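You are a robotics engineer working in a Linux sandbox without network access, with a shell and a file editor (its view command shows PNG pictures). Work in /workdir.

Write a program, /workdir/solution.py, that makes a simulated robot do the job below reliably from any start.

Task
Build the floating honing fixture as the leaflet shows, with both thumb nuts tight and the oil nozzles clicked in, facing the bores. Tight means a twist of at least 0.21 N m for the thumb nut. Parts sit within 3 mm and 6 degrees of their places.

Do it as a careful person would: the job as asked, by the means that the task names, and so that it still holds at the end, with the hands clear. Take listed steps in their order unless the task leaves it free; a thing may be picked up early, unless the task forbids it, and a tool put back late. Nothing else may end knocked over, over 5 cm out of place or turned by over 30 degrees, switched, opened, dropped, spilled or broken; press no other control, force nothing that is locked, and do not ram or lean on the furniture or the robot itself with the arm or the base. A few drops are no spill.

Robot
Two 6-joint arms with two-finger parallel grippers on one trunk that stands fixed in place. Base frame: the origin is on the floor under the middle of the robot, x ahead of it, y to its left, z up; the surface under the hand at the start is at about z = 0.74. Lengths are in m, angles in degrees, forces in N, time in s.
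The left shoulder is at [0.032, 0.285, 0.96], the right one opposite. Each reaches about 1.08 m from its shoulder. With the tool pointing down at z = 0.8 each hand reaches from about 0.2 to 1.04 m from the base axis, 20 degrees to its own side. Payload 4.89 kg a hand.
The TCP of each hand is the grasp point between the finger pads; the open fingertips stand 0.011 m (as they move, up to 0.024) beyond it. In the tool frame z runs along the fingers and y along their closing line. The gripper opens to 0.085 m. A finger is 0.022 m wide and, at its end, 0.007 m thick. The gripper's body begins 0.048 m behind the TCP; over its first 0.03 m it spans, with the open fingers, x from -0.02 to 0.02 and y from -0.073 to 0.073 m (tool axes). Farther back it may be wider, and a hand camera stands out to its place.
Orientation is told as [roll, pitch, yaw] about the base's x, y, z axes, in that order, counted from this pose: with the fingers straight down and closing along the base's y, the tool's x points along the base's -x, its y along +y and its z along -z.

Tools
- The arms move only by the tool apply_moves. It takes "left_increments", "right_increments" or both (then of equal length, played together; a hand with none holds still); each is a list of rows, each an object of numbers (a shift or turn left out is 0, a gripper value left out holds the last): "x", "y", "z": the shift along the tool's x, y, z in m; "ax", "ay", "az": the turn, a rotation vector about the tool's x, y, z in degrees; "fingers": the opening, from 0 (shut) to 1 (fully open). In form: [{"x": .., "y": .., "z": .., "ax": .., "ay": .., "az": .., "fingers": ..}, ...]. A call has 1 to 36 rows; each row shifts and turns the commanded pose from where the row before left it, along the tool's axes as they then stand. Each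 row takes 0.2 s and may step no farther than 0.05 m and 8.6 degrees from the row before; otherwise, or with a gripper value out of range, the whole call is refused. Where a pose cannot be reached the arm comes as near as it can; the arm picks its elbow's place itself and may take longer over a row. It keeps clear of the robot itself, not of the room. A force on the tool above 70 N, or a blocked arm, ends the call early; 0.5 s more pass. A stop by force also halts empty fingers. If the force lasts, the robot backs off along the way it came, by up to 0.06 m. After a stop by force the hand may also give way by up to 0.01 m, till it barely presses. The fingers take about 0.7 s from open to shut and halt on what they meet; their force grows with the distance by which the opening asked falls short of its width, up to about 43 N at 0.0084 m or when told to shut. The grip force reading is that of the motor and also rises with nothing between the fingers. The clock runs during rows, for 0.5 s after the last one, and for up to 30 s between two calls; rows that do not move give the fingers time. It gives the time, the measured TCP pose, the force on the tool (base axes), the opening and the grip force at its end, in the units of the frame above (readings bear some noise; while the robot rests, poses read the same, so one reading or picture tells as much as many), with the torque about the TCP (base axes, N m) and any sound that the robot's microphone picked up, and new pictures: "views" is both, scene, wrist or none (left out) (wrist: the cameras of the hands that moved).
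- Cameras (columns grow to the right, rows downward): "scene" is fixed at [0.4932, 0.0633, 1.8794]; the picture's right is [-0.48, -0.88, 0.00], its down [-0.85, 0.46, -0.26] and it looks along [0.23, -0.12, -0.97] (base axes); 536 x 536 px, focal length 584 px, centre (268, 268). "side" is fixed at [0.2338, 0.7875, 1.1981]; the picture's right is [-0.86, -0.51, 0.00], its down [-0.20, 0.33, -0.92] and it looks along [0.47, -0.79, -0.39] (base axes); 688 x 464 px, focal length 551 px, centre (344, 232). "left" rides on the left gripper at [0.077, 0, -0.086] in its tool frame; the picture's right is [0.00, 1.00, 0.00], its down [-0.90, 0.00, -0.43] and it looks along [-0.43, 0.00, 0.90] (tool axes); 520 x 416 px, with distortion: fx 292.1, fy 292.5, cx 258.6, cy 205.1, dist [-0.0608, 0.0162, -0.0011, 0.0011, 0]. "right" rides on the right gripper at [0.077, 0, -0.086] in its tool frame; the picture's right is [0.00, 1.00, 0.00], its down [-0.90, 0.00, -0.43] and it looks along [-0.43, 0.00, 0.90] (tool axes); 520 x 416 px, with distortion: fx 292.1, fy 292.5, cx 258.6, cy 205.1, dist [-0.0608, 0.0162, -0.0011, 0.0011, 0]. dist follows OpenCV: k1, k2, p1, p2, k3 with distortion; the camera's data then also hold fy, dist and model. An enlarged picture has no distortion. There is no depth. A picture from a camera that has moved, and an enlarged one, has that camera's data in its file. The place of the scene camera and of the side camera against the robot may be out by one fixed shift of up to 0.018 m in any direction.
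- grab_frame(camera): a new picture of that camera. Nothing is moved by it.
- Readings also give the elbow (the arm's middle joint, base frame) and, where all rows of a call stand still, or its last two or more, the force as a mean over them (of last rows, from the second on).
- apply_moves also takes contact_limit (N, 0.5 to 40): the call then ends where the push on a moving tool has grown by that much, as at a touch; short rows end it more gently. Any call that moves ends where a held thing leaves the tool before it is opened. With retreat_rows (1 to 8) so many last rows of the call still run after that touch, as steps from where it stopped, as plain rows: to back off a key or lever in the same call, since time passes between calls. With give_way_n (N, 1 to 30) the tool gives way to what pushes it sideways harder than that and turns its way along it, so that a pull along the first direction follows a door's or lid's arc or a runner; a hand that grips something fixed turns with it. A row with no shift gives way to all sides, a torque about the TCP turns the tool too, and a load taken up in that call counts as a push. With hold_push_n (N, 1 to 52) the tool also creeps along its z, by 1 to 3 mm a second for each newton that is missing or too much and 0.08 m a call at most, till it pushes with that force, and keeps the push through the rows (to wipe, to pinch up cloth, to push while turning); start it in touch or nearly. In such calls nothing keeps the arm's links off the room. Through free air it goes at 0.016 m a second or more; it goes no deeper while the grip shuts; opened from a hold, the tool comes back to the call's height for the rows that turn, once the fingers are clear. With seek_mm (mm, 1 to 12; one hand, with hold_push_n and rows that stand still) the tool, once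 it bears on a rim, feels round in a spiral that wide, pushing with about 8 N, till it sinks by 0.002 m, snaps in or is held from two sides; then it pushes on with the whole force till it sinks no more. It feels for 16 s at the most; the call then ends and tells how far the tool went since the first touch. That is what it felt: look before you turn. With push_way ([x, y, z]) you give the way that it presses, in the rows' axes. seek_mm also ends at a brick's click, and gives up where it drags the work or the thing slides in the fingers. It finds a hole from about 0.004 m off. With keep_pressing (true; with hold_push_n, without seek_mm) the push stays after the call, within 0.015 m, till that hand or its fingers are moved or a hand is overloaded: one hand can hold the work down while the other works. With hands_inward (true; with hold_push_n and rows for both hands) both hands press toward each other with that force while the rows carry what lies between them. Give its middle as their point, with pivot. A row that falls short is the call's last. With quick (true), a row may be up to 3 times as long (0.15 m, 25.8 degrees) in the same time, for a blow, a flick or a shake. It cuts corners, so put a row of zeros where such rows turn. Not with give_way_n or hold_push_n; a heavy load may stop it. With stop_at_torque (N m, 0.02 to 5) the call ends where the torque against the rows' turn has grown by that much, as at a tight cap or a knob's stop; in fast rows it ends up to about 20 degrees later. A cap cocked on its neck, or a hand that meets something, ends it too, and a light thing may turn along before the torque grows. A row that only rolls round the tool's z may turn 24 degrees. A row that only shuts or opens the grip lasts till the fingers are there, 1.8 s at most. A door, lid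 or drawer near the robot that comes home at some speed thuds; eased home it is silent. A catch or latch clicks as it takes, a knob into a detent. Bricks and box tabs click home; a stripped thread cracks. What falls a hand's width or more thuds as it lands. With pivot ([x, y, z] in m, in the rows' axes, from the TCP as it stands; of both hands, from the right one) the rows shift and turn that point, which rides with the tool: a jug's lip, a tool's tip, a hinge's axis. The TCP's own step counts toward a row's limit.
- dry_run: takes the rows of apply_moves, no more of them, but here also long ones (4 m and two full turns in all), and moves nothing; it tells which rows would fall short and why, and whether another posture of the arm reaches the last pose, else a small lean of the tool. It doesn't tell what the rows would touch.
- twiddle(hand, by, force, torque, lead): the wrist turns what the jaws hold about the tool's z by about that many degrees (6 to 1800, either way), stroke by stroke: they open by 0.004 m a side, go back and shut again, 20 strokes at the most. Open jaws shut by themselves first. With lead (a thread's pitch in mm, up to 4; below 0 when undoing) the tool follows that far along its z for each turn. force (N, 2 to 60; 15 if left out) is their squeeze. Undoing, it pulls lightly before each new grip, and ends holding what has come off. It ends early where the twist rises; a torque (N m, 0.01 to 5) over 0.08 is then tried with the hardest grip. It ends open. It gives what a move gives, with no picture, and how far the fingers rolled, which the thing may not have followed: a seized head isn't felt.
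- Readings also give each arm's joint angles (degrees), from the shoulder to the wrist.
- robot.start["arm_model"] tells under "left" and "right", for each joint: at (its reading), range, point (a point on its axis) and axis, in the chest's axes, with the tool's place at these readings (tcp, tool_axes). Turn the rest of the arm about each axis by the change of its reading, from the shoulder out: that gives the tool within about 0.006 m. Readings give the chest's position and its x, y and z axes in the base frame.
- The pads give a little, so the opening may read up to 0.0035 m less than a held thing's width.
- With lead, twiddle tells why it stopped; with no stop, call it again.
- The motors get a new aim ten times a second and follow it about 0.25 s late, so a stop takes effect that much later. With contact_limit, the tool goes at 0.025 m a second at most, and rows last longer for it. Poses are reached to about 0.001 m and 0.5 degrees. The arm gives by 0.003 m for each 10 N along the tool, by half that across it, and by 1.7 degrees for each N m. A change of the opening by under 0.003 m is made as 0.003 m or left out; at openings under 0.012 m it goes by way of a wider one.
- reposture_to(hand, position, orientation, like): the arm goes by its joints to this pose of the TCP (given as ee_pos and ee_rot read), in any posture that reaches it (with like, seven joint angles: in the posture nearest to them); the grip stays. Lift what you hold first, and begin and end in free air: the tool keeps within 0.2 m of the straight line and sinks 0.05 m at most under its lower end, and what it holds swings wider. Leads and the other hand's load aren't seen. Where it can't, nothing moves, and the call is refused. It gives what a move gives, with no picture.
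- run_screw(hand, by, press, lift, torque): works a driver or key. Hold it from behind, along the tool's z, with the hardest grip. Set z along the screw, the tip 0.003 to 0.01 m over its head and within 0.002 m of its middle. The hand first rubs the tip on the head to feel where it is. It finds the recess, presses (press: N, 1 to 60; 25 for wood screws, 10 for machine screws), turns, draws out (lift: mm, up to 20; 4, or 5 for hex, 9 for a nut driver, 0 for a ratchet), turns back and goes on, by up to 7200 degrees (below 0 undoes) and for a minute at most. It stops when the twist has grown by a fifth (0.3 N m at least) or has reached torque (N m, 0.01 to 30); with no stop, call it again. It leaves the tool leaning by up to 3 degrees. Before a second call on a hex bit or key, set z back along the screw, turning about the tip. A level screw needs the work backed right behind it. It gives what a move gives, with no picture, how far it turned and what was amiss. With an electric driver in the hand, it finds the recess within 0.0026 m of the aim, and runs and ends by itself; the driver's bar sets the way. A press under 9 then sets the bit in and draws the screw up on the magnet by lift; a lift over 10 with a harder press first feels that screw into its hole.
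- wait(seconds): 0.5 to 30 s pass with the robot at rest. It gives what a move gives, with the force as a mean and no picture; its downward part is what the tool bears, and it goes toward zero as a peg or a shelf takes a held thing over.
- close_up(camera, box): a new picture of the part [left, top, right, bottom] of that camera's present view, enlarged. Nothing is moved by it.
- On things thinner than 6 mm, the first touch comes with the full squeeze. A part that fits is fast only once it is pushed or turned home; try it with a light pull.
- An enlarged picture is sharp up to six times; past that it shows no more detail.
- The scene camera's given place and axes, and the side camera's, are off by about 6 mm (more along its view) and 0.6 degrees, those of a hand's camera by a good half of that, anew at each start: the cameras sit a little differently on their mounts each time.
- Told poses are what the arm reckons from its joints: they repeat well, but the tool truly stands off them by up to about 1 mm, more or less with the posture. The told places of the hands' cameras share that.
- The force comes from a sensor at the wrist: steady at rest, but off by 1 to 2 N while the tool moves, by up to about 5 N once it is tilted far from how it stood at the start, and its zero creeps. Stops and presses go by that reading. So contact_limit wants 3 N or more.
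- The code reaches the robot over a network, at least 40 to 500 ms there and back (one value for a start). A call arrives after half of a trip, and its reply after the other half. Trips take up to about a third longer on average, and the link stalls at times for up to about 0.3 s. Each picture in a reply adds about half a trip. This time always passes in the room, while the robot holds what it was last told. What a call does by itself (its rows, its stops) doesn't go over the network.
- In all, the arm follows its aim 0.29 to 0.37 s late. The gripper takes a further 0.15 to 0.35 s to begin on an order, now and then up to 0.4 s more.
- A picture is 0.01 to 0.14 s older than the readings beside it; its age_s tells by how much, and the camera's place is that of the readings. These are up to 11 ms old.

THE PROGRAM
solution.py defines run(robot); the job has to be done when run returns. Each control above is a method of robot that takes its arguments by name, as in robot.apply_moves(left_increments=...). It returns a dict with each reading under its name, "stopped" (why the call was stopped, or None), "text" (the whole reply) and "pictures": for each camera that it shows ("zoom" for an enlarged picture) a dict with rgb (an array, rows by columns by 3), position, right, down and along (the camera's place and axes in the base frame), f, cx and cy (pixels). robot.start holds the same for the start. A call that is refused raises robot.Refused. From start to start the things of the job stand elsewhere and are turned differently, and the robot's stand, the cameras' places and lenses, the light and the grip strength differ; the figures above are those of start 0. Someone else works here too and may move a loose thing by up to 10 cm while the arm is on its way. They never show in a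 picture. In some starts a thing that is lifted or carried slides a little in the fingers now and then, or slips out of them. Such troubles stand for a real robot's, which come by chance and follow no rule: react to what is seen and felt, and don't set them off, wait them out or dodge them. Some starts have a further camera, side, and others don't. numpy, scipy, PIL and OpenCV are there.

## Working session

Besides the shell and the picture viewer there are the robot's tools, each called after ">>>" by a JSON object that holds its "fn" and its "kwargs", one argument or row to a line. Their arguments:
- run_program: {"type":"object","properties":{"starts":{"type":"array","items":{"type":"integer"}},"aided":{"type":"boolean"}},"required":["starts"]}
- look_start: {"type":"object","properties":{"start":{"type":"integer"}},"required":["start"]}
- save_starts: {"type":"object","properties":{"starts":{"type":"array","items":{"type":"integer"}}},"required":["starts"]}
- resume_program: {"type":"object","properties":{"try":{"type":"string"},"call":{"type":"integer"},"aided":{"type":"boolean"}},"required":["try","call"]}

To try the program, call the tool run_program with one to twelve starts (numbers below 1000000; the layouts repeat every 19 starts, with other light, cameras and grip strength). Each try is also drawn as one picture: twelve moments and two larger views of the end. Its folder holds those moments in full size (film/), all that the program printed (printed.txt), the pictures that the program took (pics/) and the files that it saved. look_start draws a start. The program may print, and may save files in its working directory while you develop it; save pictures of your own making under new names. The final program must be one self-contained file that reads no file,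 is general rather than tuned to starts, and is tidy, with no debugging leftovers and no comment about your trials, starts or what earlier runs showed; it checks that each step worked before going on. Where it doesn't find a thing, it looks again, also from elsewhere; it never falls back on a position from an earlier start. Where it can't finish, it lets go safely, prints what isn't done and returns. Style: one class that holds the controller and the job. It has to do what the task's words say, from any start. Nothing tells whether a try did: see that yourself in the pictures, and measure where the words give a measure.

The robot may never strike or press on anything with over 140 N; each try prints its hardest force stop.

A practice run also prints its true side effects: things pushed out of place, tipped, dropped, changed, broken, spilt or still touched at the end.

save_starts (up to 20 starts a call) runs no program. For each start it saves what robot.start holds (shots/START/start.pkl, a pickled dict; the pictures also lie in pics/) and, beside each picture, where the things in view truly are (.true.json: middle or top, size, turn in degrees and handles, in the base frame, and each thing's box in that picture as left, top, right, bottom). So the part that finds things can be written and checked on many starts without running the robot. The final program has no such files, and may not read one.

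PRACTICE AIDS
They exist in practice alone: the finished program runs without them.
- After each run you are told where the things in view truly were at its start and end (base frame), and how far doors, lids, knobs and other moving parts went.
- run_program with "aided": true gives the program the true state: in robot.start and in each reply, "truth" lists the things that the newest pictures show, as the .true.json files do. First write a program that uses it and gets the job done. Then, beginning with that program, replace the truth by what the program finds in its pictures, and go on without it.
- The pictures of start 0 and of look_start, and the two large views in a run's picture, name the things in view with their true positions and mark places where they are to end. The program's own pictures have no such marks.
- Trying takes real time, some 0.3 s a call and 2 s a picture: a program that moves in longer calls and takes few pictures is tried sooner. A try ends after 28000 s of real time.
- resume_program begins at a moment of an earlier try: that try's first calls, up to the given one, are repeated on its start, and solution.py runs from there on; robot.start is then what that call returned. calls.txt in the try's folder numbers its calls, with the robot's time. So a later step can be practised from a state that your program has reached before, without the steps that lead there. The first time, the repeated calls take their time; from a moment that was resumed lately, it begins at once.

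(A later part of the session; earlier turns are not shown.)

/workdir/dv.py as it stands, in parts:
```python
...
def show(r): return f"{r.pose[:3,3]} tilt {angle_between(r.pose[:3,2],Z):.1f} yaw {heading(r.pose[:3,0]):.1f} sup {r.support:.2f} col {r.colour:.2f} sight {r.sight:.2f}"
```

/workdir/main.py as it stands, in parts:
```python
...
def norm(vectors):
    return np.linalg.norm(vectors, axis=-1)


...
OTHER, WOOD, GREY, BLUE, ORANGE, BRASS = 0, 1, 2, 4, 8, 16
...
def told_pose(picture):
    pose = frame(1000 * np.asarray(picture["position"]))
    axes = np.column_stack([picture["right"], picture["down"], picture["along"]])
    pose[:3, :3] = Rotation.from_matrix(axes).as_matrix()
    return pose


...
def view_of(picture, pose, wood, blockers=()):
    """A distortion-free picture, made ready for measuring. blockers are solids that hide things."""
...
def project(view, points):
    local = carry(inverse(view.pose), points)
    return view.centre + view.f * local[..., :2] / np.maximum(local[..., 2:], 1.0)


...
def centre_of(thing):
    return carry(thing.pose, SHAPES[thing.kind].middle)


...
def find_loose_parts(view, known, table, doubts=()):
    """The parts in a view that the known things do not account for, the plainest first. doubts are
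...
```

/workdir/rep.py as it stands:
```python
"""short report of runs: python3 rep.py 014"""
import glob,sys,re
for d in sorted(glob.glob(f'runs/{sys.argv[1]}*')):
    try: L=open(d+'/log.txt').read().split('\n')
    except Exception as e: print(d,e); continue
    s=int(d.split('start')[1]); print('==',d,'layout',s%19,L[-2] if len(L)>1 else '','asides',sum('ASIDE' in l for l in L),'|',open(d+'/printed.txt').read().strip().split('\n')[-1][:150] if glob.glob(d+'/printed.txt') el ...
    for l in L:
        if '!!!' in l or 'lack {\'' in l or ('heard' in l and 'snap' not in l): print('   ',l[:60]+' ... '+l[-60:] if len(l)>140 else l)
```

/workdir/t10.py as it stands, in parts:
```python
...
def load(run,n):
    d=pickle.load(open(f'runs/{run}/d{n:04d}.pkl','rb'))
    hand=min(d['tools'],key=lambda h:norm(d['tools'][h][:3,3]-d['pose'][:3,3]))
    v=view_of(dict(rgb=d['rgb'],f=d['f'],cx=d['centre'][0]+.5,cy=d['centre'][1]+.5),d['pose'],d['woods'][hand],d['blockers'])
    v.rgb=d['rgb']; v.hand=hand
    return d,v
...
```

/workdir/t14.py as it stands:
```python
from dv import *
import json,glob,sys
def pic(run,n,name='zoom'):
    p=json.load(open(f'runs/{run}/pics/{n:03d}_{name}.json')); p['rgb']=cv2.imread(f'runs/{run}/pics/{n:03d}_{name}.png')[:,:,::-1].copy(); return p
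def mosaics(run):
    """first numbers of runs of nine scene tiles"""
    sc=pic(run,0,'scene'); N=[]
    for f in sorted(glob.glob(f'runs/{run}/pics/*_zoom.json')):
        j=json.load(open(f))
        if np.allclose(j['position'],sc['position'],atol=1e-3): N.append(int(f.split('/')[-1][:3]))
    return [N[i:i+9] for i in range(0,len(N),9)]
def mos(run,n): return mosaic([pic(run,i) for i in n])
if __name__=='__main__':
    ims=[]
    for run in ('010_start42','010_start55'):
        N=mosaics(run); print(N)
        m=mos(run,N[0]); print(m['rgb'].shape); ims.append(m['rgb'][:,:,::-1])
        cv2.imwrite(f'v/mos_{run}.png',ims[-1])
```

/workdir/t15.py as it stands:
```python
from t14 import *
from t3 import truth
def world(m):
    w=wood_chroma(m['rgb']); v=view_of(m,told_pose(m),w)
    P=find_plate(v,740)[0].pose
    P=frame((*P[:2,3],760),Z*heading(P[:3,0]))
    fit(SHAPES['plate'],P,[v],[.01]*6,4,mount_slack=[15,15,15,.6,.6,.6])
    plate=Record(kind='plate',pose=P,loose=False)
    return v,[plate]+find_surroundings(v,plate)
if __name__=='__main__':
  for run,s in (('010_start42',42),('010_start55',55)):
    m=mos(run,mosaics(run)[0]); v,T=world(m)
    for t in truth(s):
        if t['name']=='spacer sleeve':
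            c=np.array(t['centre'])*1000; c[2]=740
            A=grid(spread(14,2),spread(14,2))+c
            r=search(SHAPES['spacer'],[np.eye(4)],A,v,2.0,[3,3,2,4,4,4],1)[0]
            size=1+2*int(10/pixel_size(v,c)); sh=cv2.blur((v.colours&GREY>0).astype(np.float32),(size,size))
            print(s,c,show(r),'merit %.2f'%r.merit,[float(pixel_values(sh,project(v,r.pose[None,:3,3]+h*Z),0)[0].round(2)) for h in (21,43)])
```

>>> {"fn": "run_program", "kwargs": {
  "starts": [58,59,60,63,68,74]
}}

```text
start 58: the program ran to its end; ended at 1396 s after 556 calls; force stops 0; side effects: none; picture: runs/014_start58/film.png
truly, at the start (base frame, m): bronze guide sleeve middle [0.701, 0.05, 0.749], turned 12.0 degrees; brass float ring middle [0.647, 0.158, 0.748], turned 60.0 degrees; black nest middle [0.693, 0.359, 0.749], turned -175.0 degrees; raw bushing middle [0.942, -0.102, 0.75], turned -26.0 degrees; spacer sleeve middle [1.006, -0.157, 0.761], turned 155.0 degrees; bronze guide sleeve middle [0.709, -0.033, 0.749], turned -77.0 degrees; brass float ring middle [0.901, 0.145, 0.748], turned -96.0 degrees; black nest middle [0.841, 0.374, 0.749], turned -101.0 degrees; raw bushing middle [0.788, -0.201, 0.75], turned -177.0 degrees; spacer sleeve middle [0.818, -0.491, 0.761], turned 164.0 degrees; blue clamp bridge middle [0.954, 0.345, 0.756], turned -73.0 degrees; thumb nut middle [0.637, -0.301, 0.75], turned 119.0 degrees; oil nozzle middle [0.84, -0.28, 0.745], turned 77.0 degrees; thumb nut middle [0.742, -0.446, 0.75], turned 70.0 degrees; oil nozzle middle [0.921, 0.003, 0.745], turned 116.0 degrees
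truly, at the end (base frame, m): bronze guide sleeve middle [0.81, -0.087, 0.757], turned 41.0 degrees; brass float ring middle [0.81, -0.086, 0.768], turned 90.0 degrees; black nest middle [0.81, -0.013, 0.781], turned 180.0 degrees; raw bushing middle [0.81, -0.013, 0.792], turned -26.0 degrees; spacer sleeve middle [0.81, 0.042, 0.781], turned -174.0 degrees; bronze guide sleeve middle [0.81, -0.013, 0.757], turned -31.0 degrees; brass float ring middle [0.81, -0.013, 0.768], turned -90.0 degrees; black nest middle [0.811, -0.087, 0.781], turned 0.0 degrees; raw bushing middle [0.811, -0.087, 0.792], turned -177.0 degrees; spacer sleeve middle [0.81, -0.142, 0.781], turned 134.0 degrees; blue clamp bridge middle [0.81, -0.05, 0.809], turned -90.0 degrees; thumb nut middle [0.81, 0.042, 0.825], turned -14.0 degrees; oil nozzle middle [0.849, -0.087, 0.796], turned -90.0 degrees; thumb nut middle [0.81, -0.142, 0.825], turned 58.0 degrees; oil nozzle middle [0.849, -0.013, 0.796], turned -89.0 degrees
Mishap: the float ring has slipped out of the right hand.
Mishap: the right hand has missed the thumb nut.
Mishap: the nozzle does not click in.
Mishap: the nozzle does not click in.
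The fixture is built.

start 59: the program ran to its end; ended at 382 s after 219 calls; force stops 0; side effects: none; picture: runs/014_start59/film.png
truly, at the start (base frame, m): bronze guide sleeve middle [0.946, 0.173, 0.749], turned 140.0 degrees; brass float ring middle [0.808, 0.476, 0.748], turned 29.0 degrees; black nest middle [0.54, 0.326, 0.749], turned 102.0 degrees; raw bushing middle [0.706, 0.188, 0.75], turned 115.0 degrees; spacer sleeve middle [0.743, 0.034, 0.761], turned 145.0 degrees; bronze guide sleeve middle [0.7, 0.093, 0.749], turned 156.0 degrees; brass float ring middle [1.068, 0.369, 0.748], turned -21.0 degrees; black nest middle [0.859, 0.404, 0.749], turned 105.0 degrees; raw bushing middle [0.884, 0.292, 0.75], turned -168.0 degrees; spacer sleeve middle [0.918, -0.343, 0.761], turned -114.0 degrees; blue clamp bridge middle [0.77, 0.405, 0.755], turned -106.0 degrees; thumb nut middle [0.719, -0.261, 0.75], turned 19.0 degrees; oil nozzle middle [0.754, -0.132, 0.745], turned 146.0 degrees; thumb nut middle [0.848, -0.134, 0.75], turned -166.0 degrees; oil nozzle middle [0.639, -0.2, 0.745], turned -83.0 degrees
truly, at the end (base frame, m): bronze guide sleeve middle [0.81, 0.063, 0.757], turned 125.0 degrees; brass float ring middle [0.81, 0.137, 0.768], turned 90.0 degrees; black nest middle [0.54, 0.326, 0.749], turned 102.0 degrees; raw bushing middle [0.706, 0.188, 0.75], turned 115.0 degrees; spacer sleeve middle [0.743, 0.034, 0.761], turned 145.0 degrees; bronze guide sleeve middle [0.81, 0.137, 0.757], turned 111.0 degrees; brass float ring middle [0.98, 0.29, 0.757], turned -19.0 degrees; black nest middle [0.859, 0.404, 0.749], turned 105.0 degrees; raw bushing middle [0.884, 0.292, 0.75], turned -168.0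 degrees; spacer sleeve middle [0.918, -0.343, 0.761], turned -114.0 degrees; blue clamp bridge middle [0.571, 0.138, 0.746], turned -106.0 degrees; thumb nut middle [0.719, -0.261, 0.75], turned 19.0 degrees; oil nozzle middle [0.754, -0.132, 0.745], turned 146.0 degrees; thumb nut middle [0.848, -0.134, 0.75], turned -166.0 degrees; oil nozzle middle [0.639, -0.2, 0.745], turned -83.0 degrees
Mishap: the float ring has slipped out of the left hand.
Mishap: the float ring is not where it was seen.
Mishap: the float ring is not where it was seen.
Mishap: no float ring can be gripped.
Mishap: no float ring can be gripped.
Mishap: no float ring can be gripped.
Mishap: no float ring can be gripped.
Not fitted: 1 x float ring, 2 x nest, 2 x bushing, 2 x spacer, 1 x bridge, 2 x thumb nut, 2 x nozzle

start 60: the program ran to its end; ended at 1173 s after 464 calls; force stops 0; side effects: none; picture: runs/014_start60/film.png
truly, at the start (base frame, m): bronze guide sleeve middle [0.663, 0.139, 0.749], turned -151.0 degrees; brass float ring middle [0.866, 0.466, 0.748], turned -125.0 degrees; black nest middle [0.567, 0.173, 0.749], turned -160.0 degrees; raw bushing middle [1.02, -0.225, 0.75], turned -78.0 degrees; spacer sleeve middle [0.762, -0.294, 0.761], turned -109.0 degrees; bronze guide sleeve middle [0.724, 0.457, 0.749], turned 134.0 degrees; brass float ring middle [0.741, 0.267, 0.748], turned 36.0 degrees; black nest middle [1.102, 0.371, 0.749], turned 149.0 degrees; raw bushing middle [0.824, -0.055, 0.75], turned 146.0 degrees; spacer sleeve middle [0.715, -0.039, 0.761], turned -159.0 degrees; blue clamp bridge middle [0.954, 0.041, 0.746], turned 88.0 degrees; thumb nut middle [0.74, 0.054, 0.75], turned -113.0 degrees; oil nozzle middle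 [0.829, -0.187, 0.745], turned 101.0 degrees; thumb nut middle [0.632, -0.014, 0.75], turned -104.0 degrees; oil nozzle middle [0.652, -0.2, 0.745], turned -111.0 degrees
truly, at the end (base frame, m): bronze guide sleeve middle [0.81, 0.063, 0.757], turned 164.0 degrees; brass float ring middle [0.81, 0.063, 0.768], turned -90.0 degrees; black nest middle [0.81, 0.137, 0.781], turned -180.0 degrees; raw bushing middle [0.81, 0.063, 0.792], turned -78.0 degrees; spacer sleeve middle [0.81, 0.008, 0.781], turned -64.0 degrees; bronze guide sleeve middle [0.81, 0.137, 0.757], turned 179.0 degrees; brass float ring middle [0.81, 0.137, 0.768], turned 90.0 degrees; black nest middle [0.81, 0.063, 0.781], turned 0.0 degrees; raw bushing middle [0.81, 0.137, 0.792], turned 146.0 degrees; spacer sleeve middle [0.81, 0.192, 0.781], turned -173.0 degrees; blue clamp bridge middle [0.81, 0.101, 0.809], turned 90.0 degrees; thumb nut middle [0.81, 0.008, 0.825], turned -116.0 degrees; oil nozzle middle [0.85, 0.137, 0.796], turned -90.0 degrees; thumb nut middle [0.81, 0.192, 0.825], turned -116.0 degrees; oil nozzle middle [0.85, 0.063, 0.796], turned -91.0 degrees
Mishap: the thumb nut cannot be put in as it is held.
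The fixture is built.

start 63: the program ran to its end; ended at 1989 s after 815 calls; force stops 0; side effects: none; picture: runs/014_start63/film.png
truly, at the start (base frame, m): bronze guide sleeve middle [0.765, -0.047, 0.749], turned 53.0 degrees; brass float ring middle [0.691, 0.13, 0.748], turned 177.0 degrees; black nest middle [0.861, 0.37, 0.749], turned 169.0 degrees; raw bushing middle [0.649, -0.259, 0.75], turned -36.0 degrees; spacer sleeve middle [0.971, 0.097, 0.761], turned 105.0 degrees; bronze guide sleeve middle [0.967, -0.062, 0.749], turned -167.0 degrees; brass float ring middle [0.826, 0.251, 0.748], turned -112.0 degrees; black nest middle [0.883, 0.479, 0.749], turned 17.0 degrees; raw bushing middle [0.746, -0.259, 0.75], turned 115.0 degrees; spacer sleeve middle [0.96, -0.426, 0.761], turned 59.0 degrees; blue clamp bridge middle [0.778, 0.212, 0.762], turned -148.0 degrees; thumb nut middle [0.852, -0.253, 0.75], turned -126.0 degrees; oil nozzle middle [0.929, -0.139, 0.745], turned 79.0 degrees; thumb nut middle [0.672, -0.125, 0.75], turned 117.0 degrees; oil nozzle middle [0.862, -0.354, 0.745], turned 0.0 degrees
truly, at the end (base frame, m): bronze guide sleeve middle [0.86, 0.088, 0.757], turned 23.0 degrees; brass float ring middle [0.86, 0.087, 0.768], turned -90.0 degrees; black nest middle [0.852, 0.013, 0.781], turned -180.0 degrees; raw bushing middle [0.86, 0.087, 0.792], turned -36.0 degrees; spacer sleeve middle [0.86, 0.142, 0.781], turned 78.0 degrees; bronze guide sleeve middle [0.86, 0.013, 0.757], turned 147.0 degrees; brass float ring middle [0.86, 0.014, 0.768], turned -90.0 degrees; black nest middle [0.86, 0.088, 0.781], turned 0.0 degrees; raw bushing middle [0.852, 0.013, 0.792], turned 40.0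 degrees; spacer sleeve middle [0.86, -0.042, 0.781], turned 29.0 degrees; blue clamp bridge middle [0.861, 0.05, 0.809], turned -90.0 degrees; thumb nut middle [0.86, -0.042, 0.825], turned -130.0 degrees; oil nozzle middle [0.774, -0.021, 0.745], turned 123.0 degrees; thumb nut middle [0.86, 0.142, 0.825], turned 109.0 degrees; oil nozzle middle [0.9, 0.087, 0.796], turned -91.0 degrees
Mishap: the nest does not go in.
Mishap: the nest has slipped out of the left hand.
Mishap: the nozzle does not click in.
Mishap: the nozzle does not click in.
Mishap: the nozzle has slipped out of the left hand.
Mishap: the nozzle does not click in.
Mishap: the nozzle cannot be put in as it is held.
Mishap: the nozzle does not click in.
Mishap: the nozzle does not click in.
Not fitted: 1 x nozzle

start 68: the program ran to its end; ended at 1273 s after 526 calls; force stops 0; side effects: none; picture: runs/014_start68/film.png
truly, at the start (base frame, m): bronze guide sleeve middle [0.842, 0.305, 0.749], turned -71.0 degrees; brass float ring middle [0.815, 0.227, 0.748], turned 8.0 degrees; black nest middle [0.714, 0.38, 0.749], turned 94.0 degrees; raw bushing middle [0.69, -0.042, 0.75], turned -124.0 degrees; spacer sleeve middle [0.74, -0.36, 0.761], turned 50.0 degrees; bronze guide sleeve middle [0.908, 0.121, 0.749], turned -2.0 degrees; brass float ring middle [0.62, 0.115, 0.748], turned 180.0 degrees; black nest middle [0.87, 0.44, 0.749], turned 144.0 degrees; raw bushing middle [0.631, -0.367, 0.75], turned 65.0 degrees; spacer sleeve middle [1.007, -0.153, 0.761], turned -177.0 degrees; blue clamp bridge middle [0.654, 0.135, 0.756], turned -8.0 degrees; thumb nut middle [0.995, -0.089, 0.75], turned -148.0 degrees; oil nozzle middle [0.799, -0.241, 0.745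], turned -43.0 degrees; thumb nut middle [0.887, -0.466, 0.75], turned 46.0 degrees; oil nozzle middle [0.911, -0.103, 0.745], turned -4.0 degrees
truly, at the end (base frame, m): bronze guide sleeve middle [0.81, 0.037, 0.757], turned -131.0 degrees; brass float ring middle [0.81, 0.037, 0.768], turned 90.0 degrees; black nest middle [0.809, 0.037, 0.781], turned -180.0 degrees; raw bushing middle [0.81, -0.037, 0.792], turned -124.0 degrees; spacer sleeve middle [0.81, -0.092, 0.781], turned 19.0 degrees; bronze guide sleeve middle [0.81, -0.037, 0.757], turned -47.0 degrees; brass float ring middle [0.81, -0.037, 0.768], turned 90.0 degrees; black nest middle [0.81, -0.037, 0.781], turned 180.0 degrees; raw bushing middle [0.809, 0.037, 0.792], turned 65.0 degrees; spacer sleeve middle [0.81, 0.092, 0.781], turned -116.0 degrees; blue clamp bridge middle [0.81, 0.0, 0.809], turned 90.0 degrees; thumb nut middle [0.81, 0.092, 0.825], turned 103.0 degrees; oil nozzle middle [0.848, 0.037, 0.797], turned -90.0 degrees; thumb nut middle [0.81, -0.092, 0.825], turned 47.0 degrees; oil nozzle middle [0.85, -0.037, 0.796], turned -90.0 degrees
Mishap: the nest has slipped out of the left hand.
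Mishap: the nozzle sits askew in the left hand.
Mishap: the nozzle has slipped out of the left hand.
Mishap: the nozzle has slipped out of the left hand.
The fixture is built.

start 74: the program ran to its end; ended at 365 s after 199 calls; force stops 0; side effects: none; picture: runs/014_start74/film.png
truly, at the start (base frame, m): bronze guide sleeve middle [0.945, 0.295, 0.749], turned 86.0 degrees; brass float ring middle [0.864, 0.073, 0.748], turned 80.0 degrees; black nest middle [0.865, 0.369, 0.749], turned 58.0 degrees; raw bushing middle [0.753, -0.015, 0.75], turned -7.0 degrees; spacer sleeve middle [0.845, -0.36, 0.761], turned 84.0 degrees; bronze guide sleeve middle [1.058, 0.339, 0.749], turned 123.0 degrees; brass float ring middle [0.701, 0.079, 0.748], turned -145.0 degrees; black nest middle [0.92, 0.167, 0.749], turned 120.0 degrees; raw bushing middle [0.973, -0.104, 0.75], turned -88.0 degrees; spacer sleeve middle [0.931, -0.518, 0.761], turned 128.0 degrees; blue clamp bridge middle [1.102, 0.216, 0.746], turned -61.0 degrees; thumb nut middle [0.762, -0.267, 0.75], turned 143.0 degrees; oil nozzle middle [0.663, -0.305, 0.745], turned 10.0 degrees; thumb nut middle [0.861, -0.445, 0.75], turned 109.0 degrees; oil nozzle middle [0.695, -0.096, 0.745], turned 130.0 degrees
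truly, at the end (base frame, m): bronze guide sleeve middle [0.86, -0.137, 0.757], turned 115.0 degrees; brass float ring middle [0.864, 0.073, 0.748], turned 80.0 degrees; black nest middle [0.865, 0.369, 0.749], turned 58.0 degrees; raw bushing middle [0.753, -0.015, 0.75], turned -7.0 degrees; spacer sleeve middle [0.845, -0.36, 0.761], turned 84.0 degrees; bronze guide sleeve middle [0.611, 0.16, 0.749], turned 64.0 degrees; brass float ring middle [0.701, 0.079, 0.748], turned -145.0 degrees; black nest middle [0.92, 0.167, 0.749], turned 120.0 degrees; raw bushing middle [0.973, -0.104, 0.75], turned -88.0 degrees; spacer sleeve middle [0.931, -0.518, 0.761], turned 128.0 degrees; blue clamp bridge middle [1.102, 0.216, 0.746], turned -61.0 degrees; thumb nut middle [0.762, -0.267, 0.75], turned 143.0 degrees; oil nozzle middle [0.663, -0.305, 0.745], turned 10.0 degrees; thumb nut middle [0.861, -0.445, 0.75], turned 109.0 degrees; oil nozzle middle [0.695, -0.096, 0.745], turned 130.0 degrees
Mishap: the guide sleeve is not where it was seen.
Mishap: the guide sleeve has slipped out of the right hand.
Mishap: no guide sleeve can be gripped.
Mishap: no guide sleeve can be gripped.
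Mishap: no guide sleeve can be gripped.
Mishap: no guide sleeve can be gripped.
Mishap: no guide sleeve can be gripped.
Mishap: no guide sleeve can be gripped.
Not fitted: 1 x guide sleeve, 2 x float ring, 2 x nest, 2 x bushing, 2 x spacer, 1 x bridge, 2 x thumb nut, 2 x nozzle
```

```bash
cd /workdir; sort -k2 -n mem.log | tail -2; python3 rep.py 014; grep -v "plate \[\|CHECKPOINT" runs/014_start74/log.txt | cut -c1-330 | sed -n 3,32p
```

```text
06:23:27 1311 25
06:18:27 1493 25
== runs/014_start58 layout 1 [556 1396s] cpu 74 asides 3 | The fixture is built.
    [91 173s] !!! the float ring has slipped out of the right hand
    [336 792s] !!! the right hand has missed the thumb nut
    [407 1098s] !!! the nozzle does not click in
    [496 1279s] !!! the nozzle does not click in
== runs/014_start59 layout 2 [219 382s] cpu 71 asides 1 | Not fitted: 1 x float ring, 2 x nest, 2 x bushing, 2 x spacer, 1 x bridge, 2 x thumb nut, 2 x nozzle
    [42 83s] lack {'float ring': 1}
    [134 239s] !!! the float ring has slipped out of the left hand
    [149 264s] !!! the float ring is not where it was seen
    [162 286s] !!! the float ring is not where it was seen
    [175 305s] !!! no float ring can be gripped
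    [189 328s] !!! no float ring can be gripped
    [203 351s] !!! no float ring can be gripped
    [217 374s] !!! no float ring can be gripped
== runs/014_start60 layout 3 [464 1173s] cpu 62 asides 3 | The fixture is built.
    [320 570s] !!! the thumb nut cannot be put in as it is held
== runs/014_start63 layout 6 [815 1989s] cpu 109 asides 10 | Not fitted: 1 x nozzle
    [43 97s] lack {'float ring': 1}
    [205 397s] !!! the nest does not go in
    [251 475s] !!! the nest has slipped out of the left hand
    [505 1336s] !!! the nozzle does not click in
    [560 1454s] !!! the nozzle does not click in
    [589 1510s] !!! the nozzle has slipped out of the left hand
    [638 1608s] !!! the nozzle does not click in
    [681 1697s] !!! the nozzle cannot be put in as it is held
    [735 1809s] !!! the nozzle does not click in
    [804 1960s] !!! the nozzle does not click in
== runs/014_start68 layout 11 [526 1273s] cpu 72 asides 3 | The fixture is built.
    [177 308s] !!! the nest has slipped out of the left hand
    [453 1148s] !!! the nozzle sits askew in the left hand
    [454 1150s] !!! clear the nozzle has slipped out of the left hand
    [475 1181s] !!! the nozzle has slipped out of the left hand
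== runs/014_start74 layout 17 [199 365s] cpu 51 asides 2 | Not fitted: 1 x guide sleeve, 2 x float ring, 2 x nest, 2 x bushing, 2 x spacer, 1 x bridge, 2 x thumb nut, 2 x nozzle
    [47 101s] !!! the guide sleeve is not where it was seen
    [116 236s] !!! the guide sleeve has slipped out of the right hand
    [130 257s] !!! no guide sleeve can be gripped
    [144 278s] !!! no guide sleeve can be gripped
    [157 296s] !!! no guide sleeve can be gripped
    [171 318s] !!! no guide sleeve can be gripped
    [184 336s] !!! no guide sleeve can be gripped
    [197 356s] !!! no guide sleeve can be gripped
[47 101s] !!! the guide sleeve is not where it was seen
[59 110s] survey [('bridge', 1100, 215, 750, 1.0), ('nozzle', 695, -96, 747, 0.0), ('nozzle', 663, -305, 748, 0.0), ('float ring', 864, 73, 748, 1.0), ('float ring', 700, 79, 749, 1.0), ('guide sleeve', 1059, 340, 749, 1.0), ('guide sleeve', 912, 256, 749, 1.0), ('nest', 921, 168, 749, 1.0), ('nest', 865, 370, 749, 1.0), ('bushi
[61 120s] inspect left guide sleeve [910.8 254.4 739.7] tilt0.0 yaw0.0 moved [-0.9 -1.5 -0.1] sup=0.94 col=0.96 sig=0.99 mer=0.92
[61 120s] GRASP left guide sleeve (0, 3, 0, 0) cost 0.6 open 51.0
[65 129s] closed 36.9 of 37.0 F [-0.8, -0.7, -0.3] 53.5
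[71 141s] ASIDE guide sleeve [610.7 159.8 739.7] tilt0.0 yaw-0.1
[75 154s] inspect right guide sleeve [612.  159.9 739.7] tilt0.0 yaw0.0 moved [1.3 0.1 0. ] sup=0.92 col=0.96 sig=0.99 mer=0.90
[75 154s] GRASP right guide sleeve (0, 13.3, 0, 0) cost 1.1 open 51.0
[79 162s] closed 36.9 of 37.0 F [0.5, 0.1, 0.5] 54.5
[83 167s] hold guide sleeve shift [ 0.5 -0.5 -0.8] [ 0.1 -0.5 -0. ] sup=0.93 col=0.96 sig=0.99 mer=0.90
[88 173s] IN guide sleeve off [0.4 0.1 0.8] cost 0.2 [ 860.7 -136.2  783.1] tilt0.3 yaw-120.1 F [0.7, 0.0, 1.0]
[92 178s] SEAT right guide sleeve [ 0.3 -0.1  1. ] tilt0.4 yaw-0.1 sup=0.97 col=0.96 sig=0.79 mer=0.94
[96 192s] inspect left guide sleeve [1057.7  338.7  739.7] tilt0.0 yaw0.0 moved [-1.5 -1.5 -0.1] sup=0.96 col=0.96 sig=1.00 mer=0.94
[96 192s] GRASP left guide sleeve (40, 13.3, 0, 0) cost 8.0 open 51.0
[100 201s] closed 36.9 of 37.0 F [0.3, -0.5, -1.4] 53.5
[107 214s] ASIDE guide sleeve [610.9 160.  739.7] tilt0.0 yaw-60.0
[111 227s] inspect right guide sleeve [612.1 160.1 739.7] tilt0.0 yaw-0.0 moved [1.2 0.1 0. ] sup=0.92 col=0.96 sig=1.00 mer=0.90
[111 227s] GRASP right guide sleeve (0, 13.3, 0, 0) cost 1.1 open 51.0
[115 234s] closed 36.9 of 37.0 F [0.3, 0.0, 0.9] 53.6
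[116 236s]   ~ apply_moves {} [0.6126, 0.1604, 0.8013] F [0.0, 0.0, -0.5] T [-0.02, 0.0, -0.03] op 0.026 stopped in row 2 (right hand): the held thing left the tool; the commanded pose is now the measured one
[116 236s] !!! the guide sleeve has slipped out of the right hand
[128 245s] survey [('bridge', 1101, 216, 750, 1.0), ('nozzle', 695, -96, 747, 0.0), ('nozzle', 663, -305, 748, 0.0), ('float ring', 864, 73, 748, 1.0), ('float ring', 700, 79, 749, 1.0), ('nest', 921, 168, 749, 1.0), ('nest', 865, 370, 749, 1.0), ('bushing', 753, -15, 750, 1.0), ('bushing', 974, -103, 750, 1.0), ('thumb nut', 86
[130 257s] inspect left bridge [1101.2  215.6  739.7] tilt0.0 yaw28.6 moved [ 0.4 -0.  -3.9] sup=0.88 col=0.99 sig=1.00 mer=0.87
[130 257s] !!! no guide sleeve can be gripped
[141 266s] survey [('bridge', 1101, 216, 750, 1.0), ('nozzle', 695, -96, 747, 0.0), ('nozzle', 663, -305, 748, 0.0), ('float ring', 864, 73, 748, 1.0), ('float ring', 700, 79, 749, 1.0), ('nest', 921, 168, 749, 1.0), ('nest', 865, 370, 749, 1.0), ('bushing', 753, -15, 750, 1.0), ('bushing', 974, -103, 750, 1.0), ('thumb nut', 86
[144 278s] inspect left bridge [1101.6  215.2  739.7] tilt0.0 yaw28.6 moved [ 0.9 -0.4 -4. ] sup=0.88 col=0.99 sig=1.00 mer=0.87
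[144 278s] !!! no guide sleeve can be gripped
[155 286s] survey [('bridge', 1101, 216, 750, 1.0), ('nozzle', 695, -96, 747, 0.0), ('nozzle', 663, -305, 748, 0.0), ('float ring', 864, 73, 748, 1.0), ('float ring', 700, 79, 749, 1.0), ('nest', 921, 168, 749, 1.0), ('nest', 865, 370, 749, 1.0), ('bushing', 754, -15, 750, 1.0), ('bushing', 974, -103, 750, 1.0), ('thumb nut', 86
[157 296s] inspect left bridge [1101.4  215.8  739.7] tilt0.0 yaw28.6 moved [ 0.6  0.1 -4. ] sup=0.89 col=0.99 sig=1.00 mer=0.88
[157 296s] !!! no guide sleeve can be gripped
```

```bash
cd /workdir && cat > t19.py <<'EOF'
"""python3 t19.py run mosaic_index checkpoint kind x y : what the survey sees there"""
from t15 import *
import main
run,idx,ck,kind,x,y=sys.argv[1:7]; c=np.array([float(x),float(y),745])
m=mos(run,mosaics(run)[int(idx)]); ck=pickle.load(open(f'runs/{run}/ck{ck}.pkl','rb'))
v=view_of(m,told_pose(m)@ck['corrections']['scene'],ck['woods']['scene']); col=v.colours.copy()
old=main.find_parts
def spy(k,*a):
    F=old(k,*a)
    if k==kind:
        for f in F[:4]: print(k,a[-1],show(f),'%.2f'%f.merit)
    return F
main.find_parts=spy
L=find_loose_parts(v,[t for t in ck['things'] if not t.loose],ck['table'])
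print([(p.kind,round(float(p.merit),2),*centre_of(p).round().astype(int).tolist()) for p in L if p.kind==kind or norm(centre_of(p)-c)<60])
u=project(v,c[None])[0].astype(int); sl=(slice(max(0,u[1]-100),u[1]+100),slice(max(0,u[0]-120),u[0]+120))
k=col[sl]; K=np.dstack([(k&GREY>0)*255,(k&WOOD>0)*110+(k&BRASS>0)*145,(k&(BRASS|ORANGE)>0)*255]).astype(np.uint8)
cv2.imwrite(sys.argv[7] if len(sys.argv)>7 else 'v/m1.png',cv2.resize(np.hstack([m['rgb'][sl][:,:,::-1],K]),None,fx=2,fy=2))
EOF
python3 t19.py 014_start74 2 130 "guide sleeve" 611 160 v/a.png; ls runs/014_start59/ck*;  python3 t19.py 014_start59 2 147 "float ring" 980 290 v/b.png; grep -v "plate \[\|CHECKPOINT" runs/014_start59/log.txt | cut -c1-250 | sed -n 26,48p
```

```text
runs/014_start59/ck125.pkl
runs/014_start59/ck147.pkl
runs/014_start59/ck160.pkl
runs/014_start59/ck173.pkl
runs/014_start59/ck186.pkl
runs/014_start59/ck200.pkl
runs/014_start59/ck214.pkl
runs/014_start59/ck42.pkl
runs/014_start59/ck62.pkl
runs/014_start59/ck81.pkl
float ring False [981.25 291.6  739.23] tilt 2.3 yaw 0.7 sup 0.62 col 0.95 sight 0.86 0.60
float ring False [978.09 287.86 743.06] tilt 7.1 yaw -3.4 sup 0.58 col 0.95 sight 0.84 0.56
float ring False [985.97 292.95 738.31] tilt 5.3 yaw -0.2 sup 0.61 col 0.76 sight 0.84 0.51
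float ring False [981.57 286.95 739.44] tilt 7.5 yaw -0.5 sup 0.52 col 0.86 sight 0.85 0.47
float ring True [979.16 289.45 758.14] tilt 174.8 yaw -3.2 sup 0.66 col 0.96 sight 0.80 0.65
float ring True [981.25 291.6  739.23] tilt 2.3 yaw 0.7 sup 0.62 col 0.95 sight 0.86 0.60
float ring True [978.09 287.86 743.06] tilt 7.1 yaw -3.4 sup 0.58 col 0.95 sight 0.84 0.56
float ring True [985.97 292.95 738.31] tilt 5.3 yaw -0.2 sup 0.61 col 0.76 sight 0.84 0.51
[('float ring', 0.6, 981, 291, 748)]
[128 228s] inspect left float ring [1067.8  369.9  739.4] tilt0.0 yaw68.8 moved [-1.1  0.9 -0.9] sup=0.81 col=0.95 sig=0.99 mer=0.78
[128 228s] GRASP left float ring (40, 2, 75, 0) cost 8.0 open 68.0
[132 236s] closed 54.1 of 54.0 F [-0.2, 1.0, -2.0] 34.8
[134 239s]   ~ apply_moves {} [0.9131, 0.2479, 0.8581] F [-0.2, 1.0, -3.1] T [-0.31, -0.19, -0.08] op 0.0 stopped in row 7 (left hand): the held thing left the tool; the commanded pose is now the measured one
[134 239s] !!! the float ring has slipped out of the left hand
[147 250s] survey [('bridge', 571, 138, 754, 1.0), ('nozzle', 637, -200, 746, 0.0), ('nozzle', 753, -132, 747, 0.1), ('nest', 540, 328, 749, 1.0), ('nest', 859, 405, 749, 1.0), ('bushing', 706, 189, 750, 1.0), ('bushing', 884, 293, 750, 1.0), ('thumb
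[149 264s] inspect left float ring [980.8 291.3 740.5] tilt2.3 yaw0.7 moved [0. 0. 0.] sup=0.41 col=0.95 sig=0.90 mer=0.39
[149 264s] !!! the float ring is not where it was seen
[160 272s] survey [('bridge', 571, 138, 754, 1.0), ('nozzle', 637, -200, 746, 0.0), ('nozzle', 753, -132, 746, 0.1), ('nest', 540, 328, 749, 1.0), ('nest', 859, 405, 749, 1.0), ('bushing', 706, 189, 750, 1.0), ('bushing', 884, 293, 750, 1.0), ('thumb
[162 286s] inspect left float ring [980.4 291.3 740.9] tilt3.2 yaw-1.1 moved [0. 0. 0.] sup=0.39 col=0.95 sig=0.93 mer=0.38
[162 286s] !!! the float ring is not where it was seen
[173 293s] survey [('bridge', 571, 138, 755, 1.0), ('nozzle', 637, -200, 746, 0.0), ('nozzle', 753, -132, 746, 0.1), ('nest', 540, 328, 749, 1.0), ('nest', 859, 405, 749, 1.0), ('bushing', 706, 189, 750, 1.0), ('bushing', 884, 293, 750, 1.0), ('thumb
[175 305s] inspect right bridge [570.7 138.5 739.4] tilt0.0 yaw163.9 moved [-0.5  0.6 -9.2] sup=0.86 col=0.99 sig=1.00 mer=0.85
[175 305s] !!! no float ring can be gripped
[186 313s] survey [('bridge', 571, 138, 754, 1.0), ('nozzle', 637, -200, 746, 0.0), ('nozzle', 753, -132, 747, 0.1), ('nest', 540, 328, 749, 1.0), ('nest', 859, 405, 749, 1.0), ('bushing', 706, 189, 750, 1.0), ('bushing', 884, 293, 750, 1.0), ('thumb
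[189 328s] inspect right bridge [570.8 138.5 739.4] tilt0.0 yaw163.9 moved [-0.6  0.6 -9. ] sup=0.84 col=0.99 sig=1.00 mer=0.83
[189 328s] !!! no float ring can be gripped
[200 336s] survey [('bridge', 571, 138, 754, 1.0), ('nozzle', 637, -200, 746, 0.0), ('nozzle', 753, -132, 746, 0.1), ('nest', 540, 328, 749, 1.0), ('nest', 859, 405, 749, 1.0), ('bushing', 706, 189, 750, 1.0), ('bushing', 884, 293, 750, 1.0), ('thumb
[203 351s] inspect right bridge [570.6 138.7 739.4] tilt0.0 yaw163.9 moved [-1.   0.8 -8.9] sup=0.87 col=0.99 sig=1.00 mer=0.86
[203 351s] !!! no float ring can be gripped
[214 359s] survey [('bridge', 571, 138, 755, 1.0), ('nozzle', 637, -200, 746, 0.0), ('nozzle', 753, -132, 746, 0.1), ('nest', 540, 328, 749, 1.0), ('nest', 859, 405, 749, 1.0), ('bushing', 706, 189, 750, 1.0), ('bushing', 884, 293, 750, 1.0), ('thumb
[217 374s] inspect right bridge [570.7 138.4 739.4] tilt0.0 yaw163.9 moved [-0.7  0.5 -9.2] sup=0.86 col=0.99 sig=1.00 mer=0.86
[217 374s] !!! no float ring can be grippedTraceback (most recent call last):
  File "/workdir/t19.py", line 5, in <module>
    m=mos(run,mosaics(run)[int(idx)]); ck=pickle.load(open(f'runs/{run}/ck{ck}.pkl','rb'))
                                                      ~~~~^^^^^^^^^^^^^^^^^^^^^^^^^^^^^^^
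FileNotFoundError: [Errno 2] No such file or directory: 'runs/014_start74/ck130.pkl'
```

```bash
cd /workdir && python3 t19.py 014_start74 2 128 "guide sleeve" 611 160 v/a.png; python3 - <<'EOF'
import cv2,numpy as np
a=cv2.imread('/workdir/v/a.png'); b=cv2.imread('/workdir/v/b.png'); c=cv2.imread('/workdir/runs/014_start59/d0149_see_float_ring.jpg')
top=cv2.resize(np.vstack([a,b]),None,fx=.52,fy=.52,interpolation=cv2.INTER_AREA)
cv2.imwrite('/workdir/v/m1.png',np.hstack([top[:416],c]))
EOF
```

```text
guide sleeve False [610.82 160.81 739.72] tilt 0.2 yaw 0.1 sup 0.99 col 0.12 sight 1.00 0.38
guide sleeve True [610.82 160.81 739.72] tilt 0.2 yaw 0.1 sup 0.99 col 0.12 sight 1.00 0.38
[]Traceback (most recent call last):
  File "<stdin>", line 4, in <module>
    return _nx.concatenate(arrs, 1, dtype=dtype, casting=casting)
           ~~~~~~~~~~~~~~~^^^^^^^^^^^^^^^^^^^^^^^^^^^^^^^^^^^^^^^
ValueError: all the input array dimensions except for the concatenation axis must match exactly, but along dimension 0, the array at index 0 has size 416 and the array at index 1 has size 417
```

View /workdir/v/m1.png

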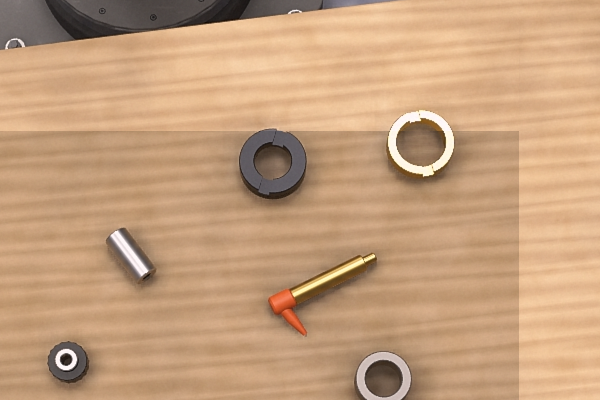

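```bash
cd /workdir && cat > mg.py <<'EOF'
"""python3 mg.py columns height files... -> v/m1.png"""
import cv2,numpy as np,sys
n,h=int(sys.argv[1]),int(sys.argv[2]); I=[cv2.imread(f) for f in sys.argv[3:]]
I=[cv2.resize(i,(round(i.shape[1]*h/i.shape[0]),h),interpolation=cv2.INTER_AREA) for i in I]
R=[np.hstack(I[i:i+n]) for i in range(0,len(I),n)]; w=max(r.shape[1] for r in R)
cv2.imwrite('/workdir/v/m1.png',np.vstack([np.pad(r,((0,0),(0,w-r.shape[1]),(0,0))) for r in R]))
EOF
python3 mg.py 2 270 v/a.png runs/014_start59/d0149_see_float_ring.jpg v/b.png runs/014_start59/d0162_see_float_ring.jpg
```

```text
(no output)
```

View /workdir/v/m1.png

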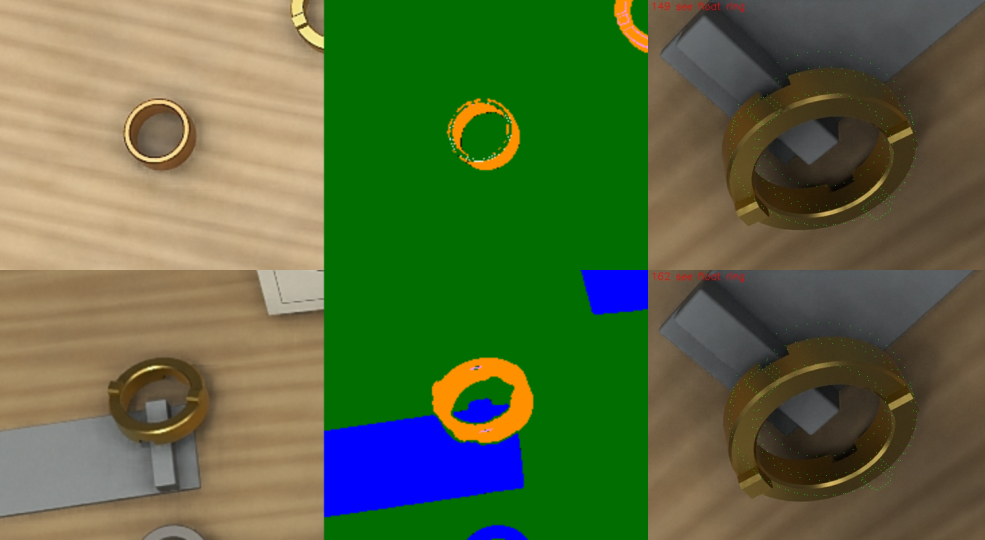

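```bash
cd /workdir && grep -v "plate \[\|CHECKPOINT\|survey" runs/014_start63/log.txt | awk -F'[][ ]' '$2>=185 && $2<=300' | cut -c1-175 | sed 's/sup=.*mer/mer/'; echo; grep -v "plate \[\|CHECKPOINT\|survey" runs/014_start63/log.txt | awk -F'[][ ]' '$2>=470 && $2<=562' | cut -c1-175| sed 's/sup=.*mer/mer/; s/ ~ apply_moves//'
```

```text
[189 377s] hold nest shift [ 1.  -0.5  1.3] [ 0.2  0.7 -3.6] mer=0.76
[194 383s] hold nest shift [-1.  -0.  -0.1] [-0.3  0.4 -0.4] mer=0.80
[201 391s] hold nest shift [0.3 0.3 0.5] [-0.   0.1  0.2] mer=0.79
[205 397s] !!! the nest does not go in
[211 408s] ASIDE nest [711.2  39.7 739.1] tilt0.0 yaw0.1
[225 430s] inspect left nest [710.7  39.4 739.1] tilt0.0 yaw-7.5 moved [-0.3  0.1 -0.5] mer=0.84
[225 430s] GRASP left nest (0, 3, 135, 0) cost 0.0 open 68.0
[229 441s] closed 53.9 of 54.0 F [0.5, -1.3, 0.5] 31.9
[234 447s] hold nest shift [ 0.4 -0.5 -0.3] [-0.2 -0.1 -0.1] mer=0.80
[239 454s] IN nest off [0.2 0.6 0.4] cost 0.5 [860.1  87.  794.2] tilt0.2 yaw134.7 F [-0.1, 0.0, 1.4]
[243 459s] SEAT left nest [0.4 0.4 0.4] tilt0.3 yaw-0.1 mer=0.84
[246 464s] inspect left nest [860.6 369.9 739.1] tilt0.0 yaw-10.7 moved [ 0.1 -0.3 -0.6] mer=0.82
[246 464s] GRASP left nest (0, 3, 135, 0) cost 0.2 open 68.0
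[250 474s] closed 53.9 of 54.0 F [-0.3, -0.3, 1.7] 31.4
[251 475s]   ~ apply_moves {} [0.8611, 0.3696, 0.7874] F [0.1, -0.9, 0.5] T [0.12, 0.01, -0.02] op 0.0409 stopped in row 2 (left hand): the held thing left the tool; the comma
[251 475s] !!! the nest has slipped out of the left hand
[265 497s] inspect left nest [860.  369.7 739.1] tilt0.0 yaw-10.6 moved [-0.2 -0.2 -0.7] mer=0.82
[265 497s] GRASP left nest (0, 3, 135, 0) cost 0.2 open 68.0
[269 506s] closed 53.9 of 54.0 F [1.0, -0.8, 0.1] 31.8
[274 516s] hold nest shift [ 0.2 -0.4 -0.2] [-0.1 -0.2 -0. ] mer=0.81
[279 523s] IN nest off [-0.1  0.1  0.5] cost 1.5 [859.8  13.7 794.4] tilt0.3 yaw135.0 F [0.1, -0.1, 4.9]
[284 530s] SEAT left nest [ 0.1 -0.   0.3] tilt0.2 yaw-0.2 mer=0.83
[286 535s] inspect left bushing [ 648.7 -258.7  739.1] tilt0.0 yaw-0.0 moved [ 0.4  1.4 -0.1] mer=0.87
[286 535s] GRASP left bushing (0, 9.8, 0, 0) cost 1.9 open 58.0
[290 545s] closed 43.7 of 44.0 F [0.2, -1.1, 3.3] 31.7
[294 552s] hold bushing shift [ 0.  -0.6  0. ] [ 0.3  0.4 -0.1] mer=0.87
[297 557s] IN bushing off [ 0.5 -0.5  0.4] cost 0.5 [859.4  87.8 813.3] tilt0.4 yaw134.9 F [-2.2, 0.3, 7.0]

[472 1262s] inspect right nozzle [ 880.9 -138.   745.9] tilt89.1 yaw74.3 moved [0.1 0.5 0. ] mer=0.80
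[472 1262s] GRASP right nozzle ('stem', 0, 38, 0, 0) cost 1.4 open 28
[476 1271s] closed 13.6 of 14.0 F [0.5, 0.2, -0.1] 31.9
[478 1272s] hold nozzle shift [-0.7 -0.9  0.6] [-1.8 -0.4 -0.4] mer=0.85
[481 1283s] hold nozzle shift [ 3.1  1.7 -2.5] [2.8 2.2 0.3] mer=0.80
[485 1292s] closed 16.1 of 16.0 F [0.7, 0.4, 3.5] 31.7
[492 1308s] hold nozzle shift [-10.2  -0.3   6.8] [-0.1 -9.7 -1.9] mer=0.64
[497 1315s] IN nozzle off [ 0.3 -0.6  5.2] cost 3.4 [910.   13.3 848.3] tilt10.5 yaw178.1 F [1.7, -0.3, 1.0]
[498 1318s]   {'hold_push_n': 14} [0.9129, 0.0126, 0.8528] F [3.0, -0.6, 14.8] T [0.08, 0.28, -0.01] op 0.0161 
[499 1320s]   {'hold_push_n': 19} [0.9149, 0.0128, 0.8515] F [4.0, -1.1, 19.2] T [-0.02, 0.05, -0.01] op 0.0161 
[500 1323s]   {'hold_push_n': 24} [0.917, 0.0126, 0.8453] F [5.7, -1.8, 21.3] T [0.03, 0.1, 0.03] op 0.0155 
[501 1326s]   {'hold_push_n': 30} [0.92, 0.0124, 0.8261] F [6.5, -1.4, 19.0] T [0.0, 0.17, 0.0] op 0.0152 
[502 1328s]   {'hold_push_n': 37} [0.9298, 0.0141, 0.7862] F [18.6, -1.2, 13.9] T [-0.08, 0.43, 0.02] op 0.0133 
[503 1331s]   {'hold_push_n': 44} [0.9299, 0.0143, 0.7847] F [-0.9, 4.4, 42.5] T [0.03, 0.74, 0.01] op 0.0133 
[504 1333s]   {'hold_push_n': 51} [0.9299, 0.0143, 0.7847] F [-7.2, 6.6, 50.6] T [0.03, 0.84, -0.02] op 0.0133 
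[505 1336s]   {'hold_push_n': 51} [0.9299, 0.0143, 0.7847] F [-7.1, 6.7, 50.8] T [0.04, 0.87, -0.01] op 0.0133 
[505 1336s] !!! the nozzle does not click in
[514 1358s] ASIDE nozzle [745.4 -45.2 745.9] tilt89.1 yaw-175.7
[528 1379s] inspect left nozzle [725.6 -26.9 745.9] tilt89.1 yaw-38.2 moved [0.2 1.4 0.8] mer=0.69
[528 1379s] GRASP left nozzle ('stem', 0, 38, 0, 0) cost 0.2 open 28
[532 1388s] closed 13.6 of 14.0 F [0.0, -0.3, 0.4] 32.1
[534 1390s] hold nozzle shift [-0.6  0.2  0.9] [ 3.  -0.3  0.3] mer=0.75
[537 1402s] hold nozzle shift [-1.   0.4 -1. ] [-4.   0.3 -0.1] mer=0.85
[541 1411s] closed 16.1 of 16.0 F [-1.4, 0.1, 1.4] 31.6
[548 1427s] hold nozzle shift [-9.9 -1.3 12.4] [ 0.2 -7.8 -0.5] mer=0.67
[552 1434s] IN nozzle off [ 0.5 -0.6  2.1] cost 5.4 [906.1  13.9 855.3] tilt12.3 yaw179.6 F [0.2, 0.9, 1.1]
[553 1436s]   {'hold_push_n': 14} [0.909, 0.0136, 0.8571] F [0.8, 0.3, 13.7] T [-0.1, 0.01, -0.01] op 0.0161 
[554 1439s]   {'hold_push_n': 19} [0.9115, 0.0136, 0.8564] F [2.6, 0.6, 19.5] T [-0.15, -0.08, -0.01] op 0.0161 
[555 1441s]   {'hold_push_n': 24} [0.9131, 0.0135, 0.8514] F [4.3, 0.4, 22.3] T [-0.1, -0.14, -0.01] op 0.0161 
[556 1444s]   {'hold_push_n': 30} [0.9163, 0.0132, 0.8316] F [5.0, 0.9, 14.8] T [-0.15, -0.09, -0.03] op 0.0155 
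[557 1446s]   {'hold_push_n': 37} [0.9252, 0.0114, 0.7883] F [7.6, -0.3, 9.2] T [0.0, 0.02, 0.01] op 0.0136 
[558 1449s]   {'hold_push_n': 44} [0.9258, 0.0116, 0.7853] F [-14.0, -6.4, 40.3] T [-0.17, 0.62, 0.05] op 0.0136 
[559 1451s]   {'hold_push_n': 51} [0.9258, 0.0116, 0.7853] F [-18.6, -7.4, 47.7] T [-0.28, 0.79, 0.02] op 0.0136 
[560 1454s]   {'hold_push_n': 51} [0.9258, 0.0116, 0.7853] F [-18.5, -7.5, 47.6] T [-0.25, 0.79, 0.02] op 0.0136 
[560 1454s] !!! the nozzle does not click in
```

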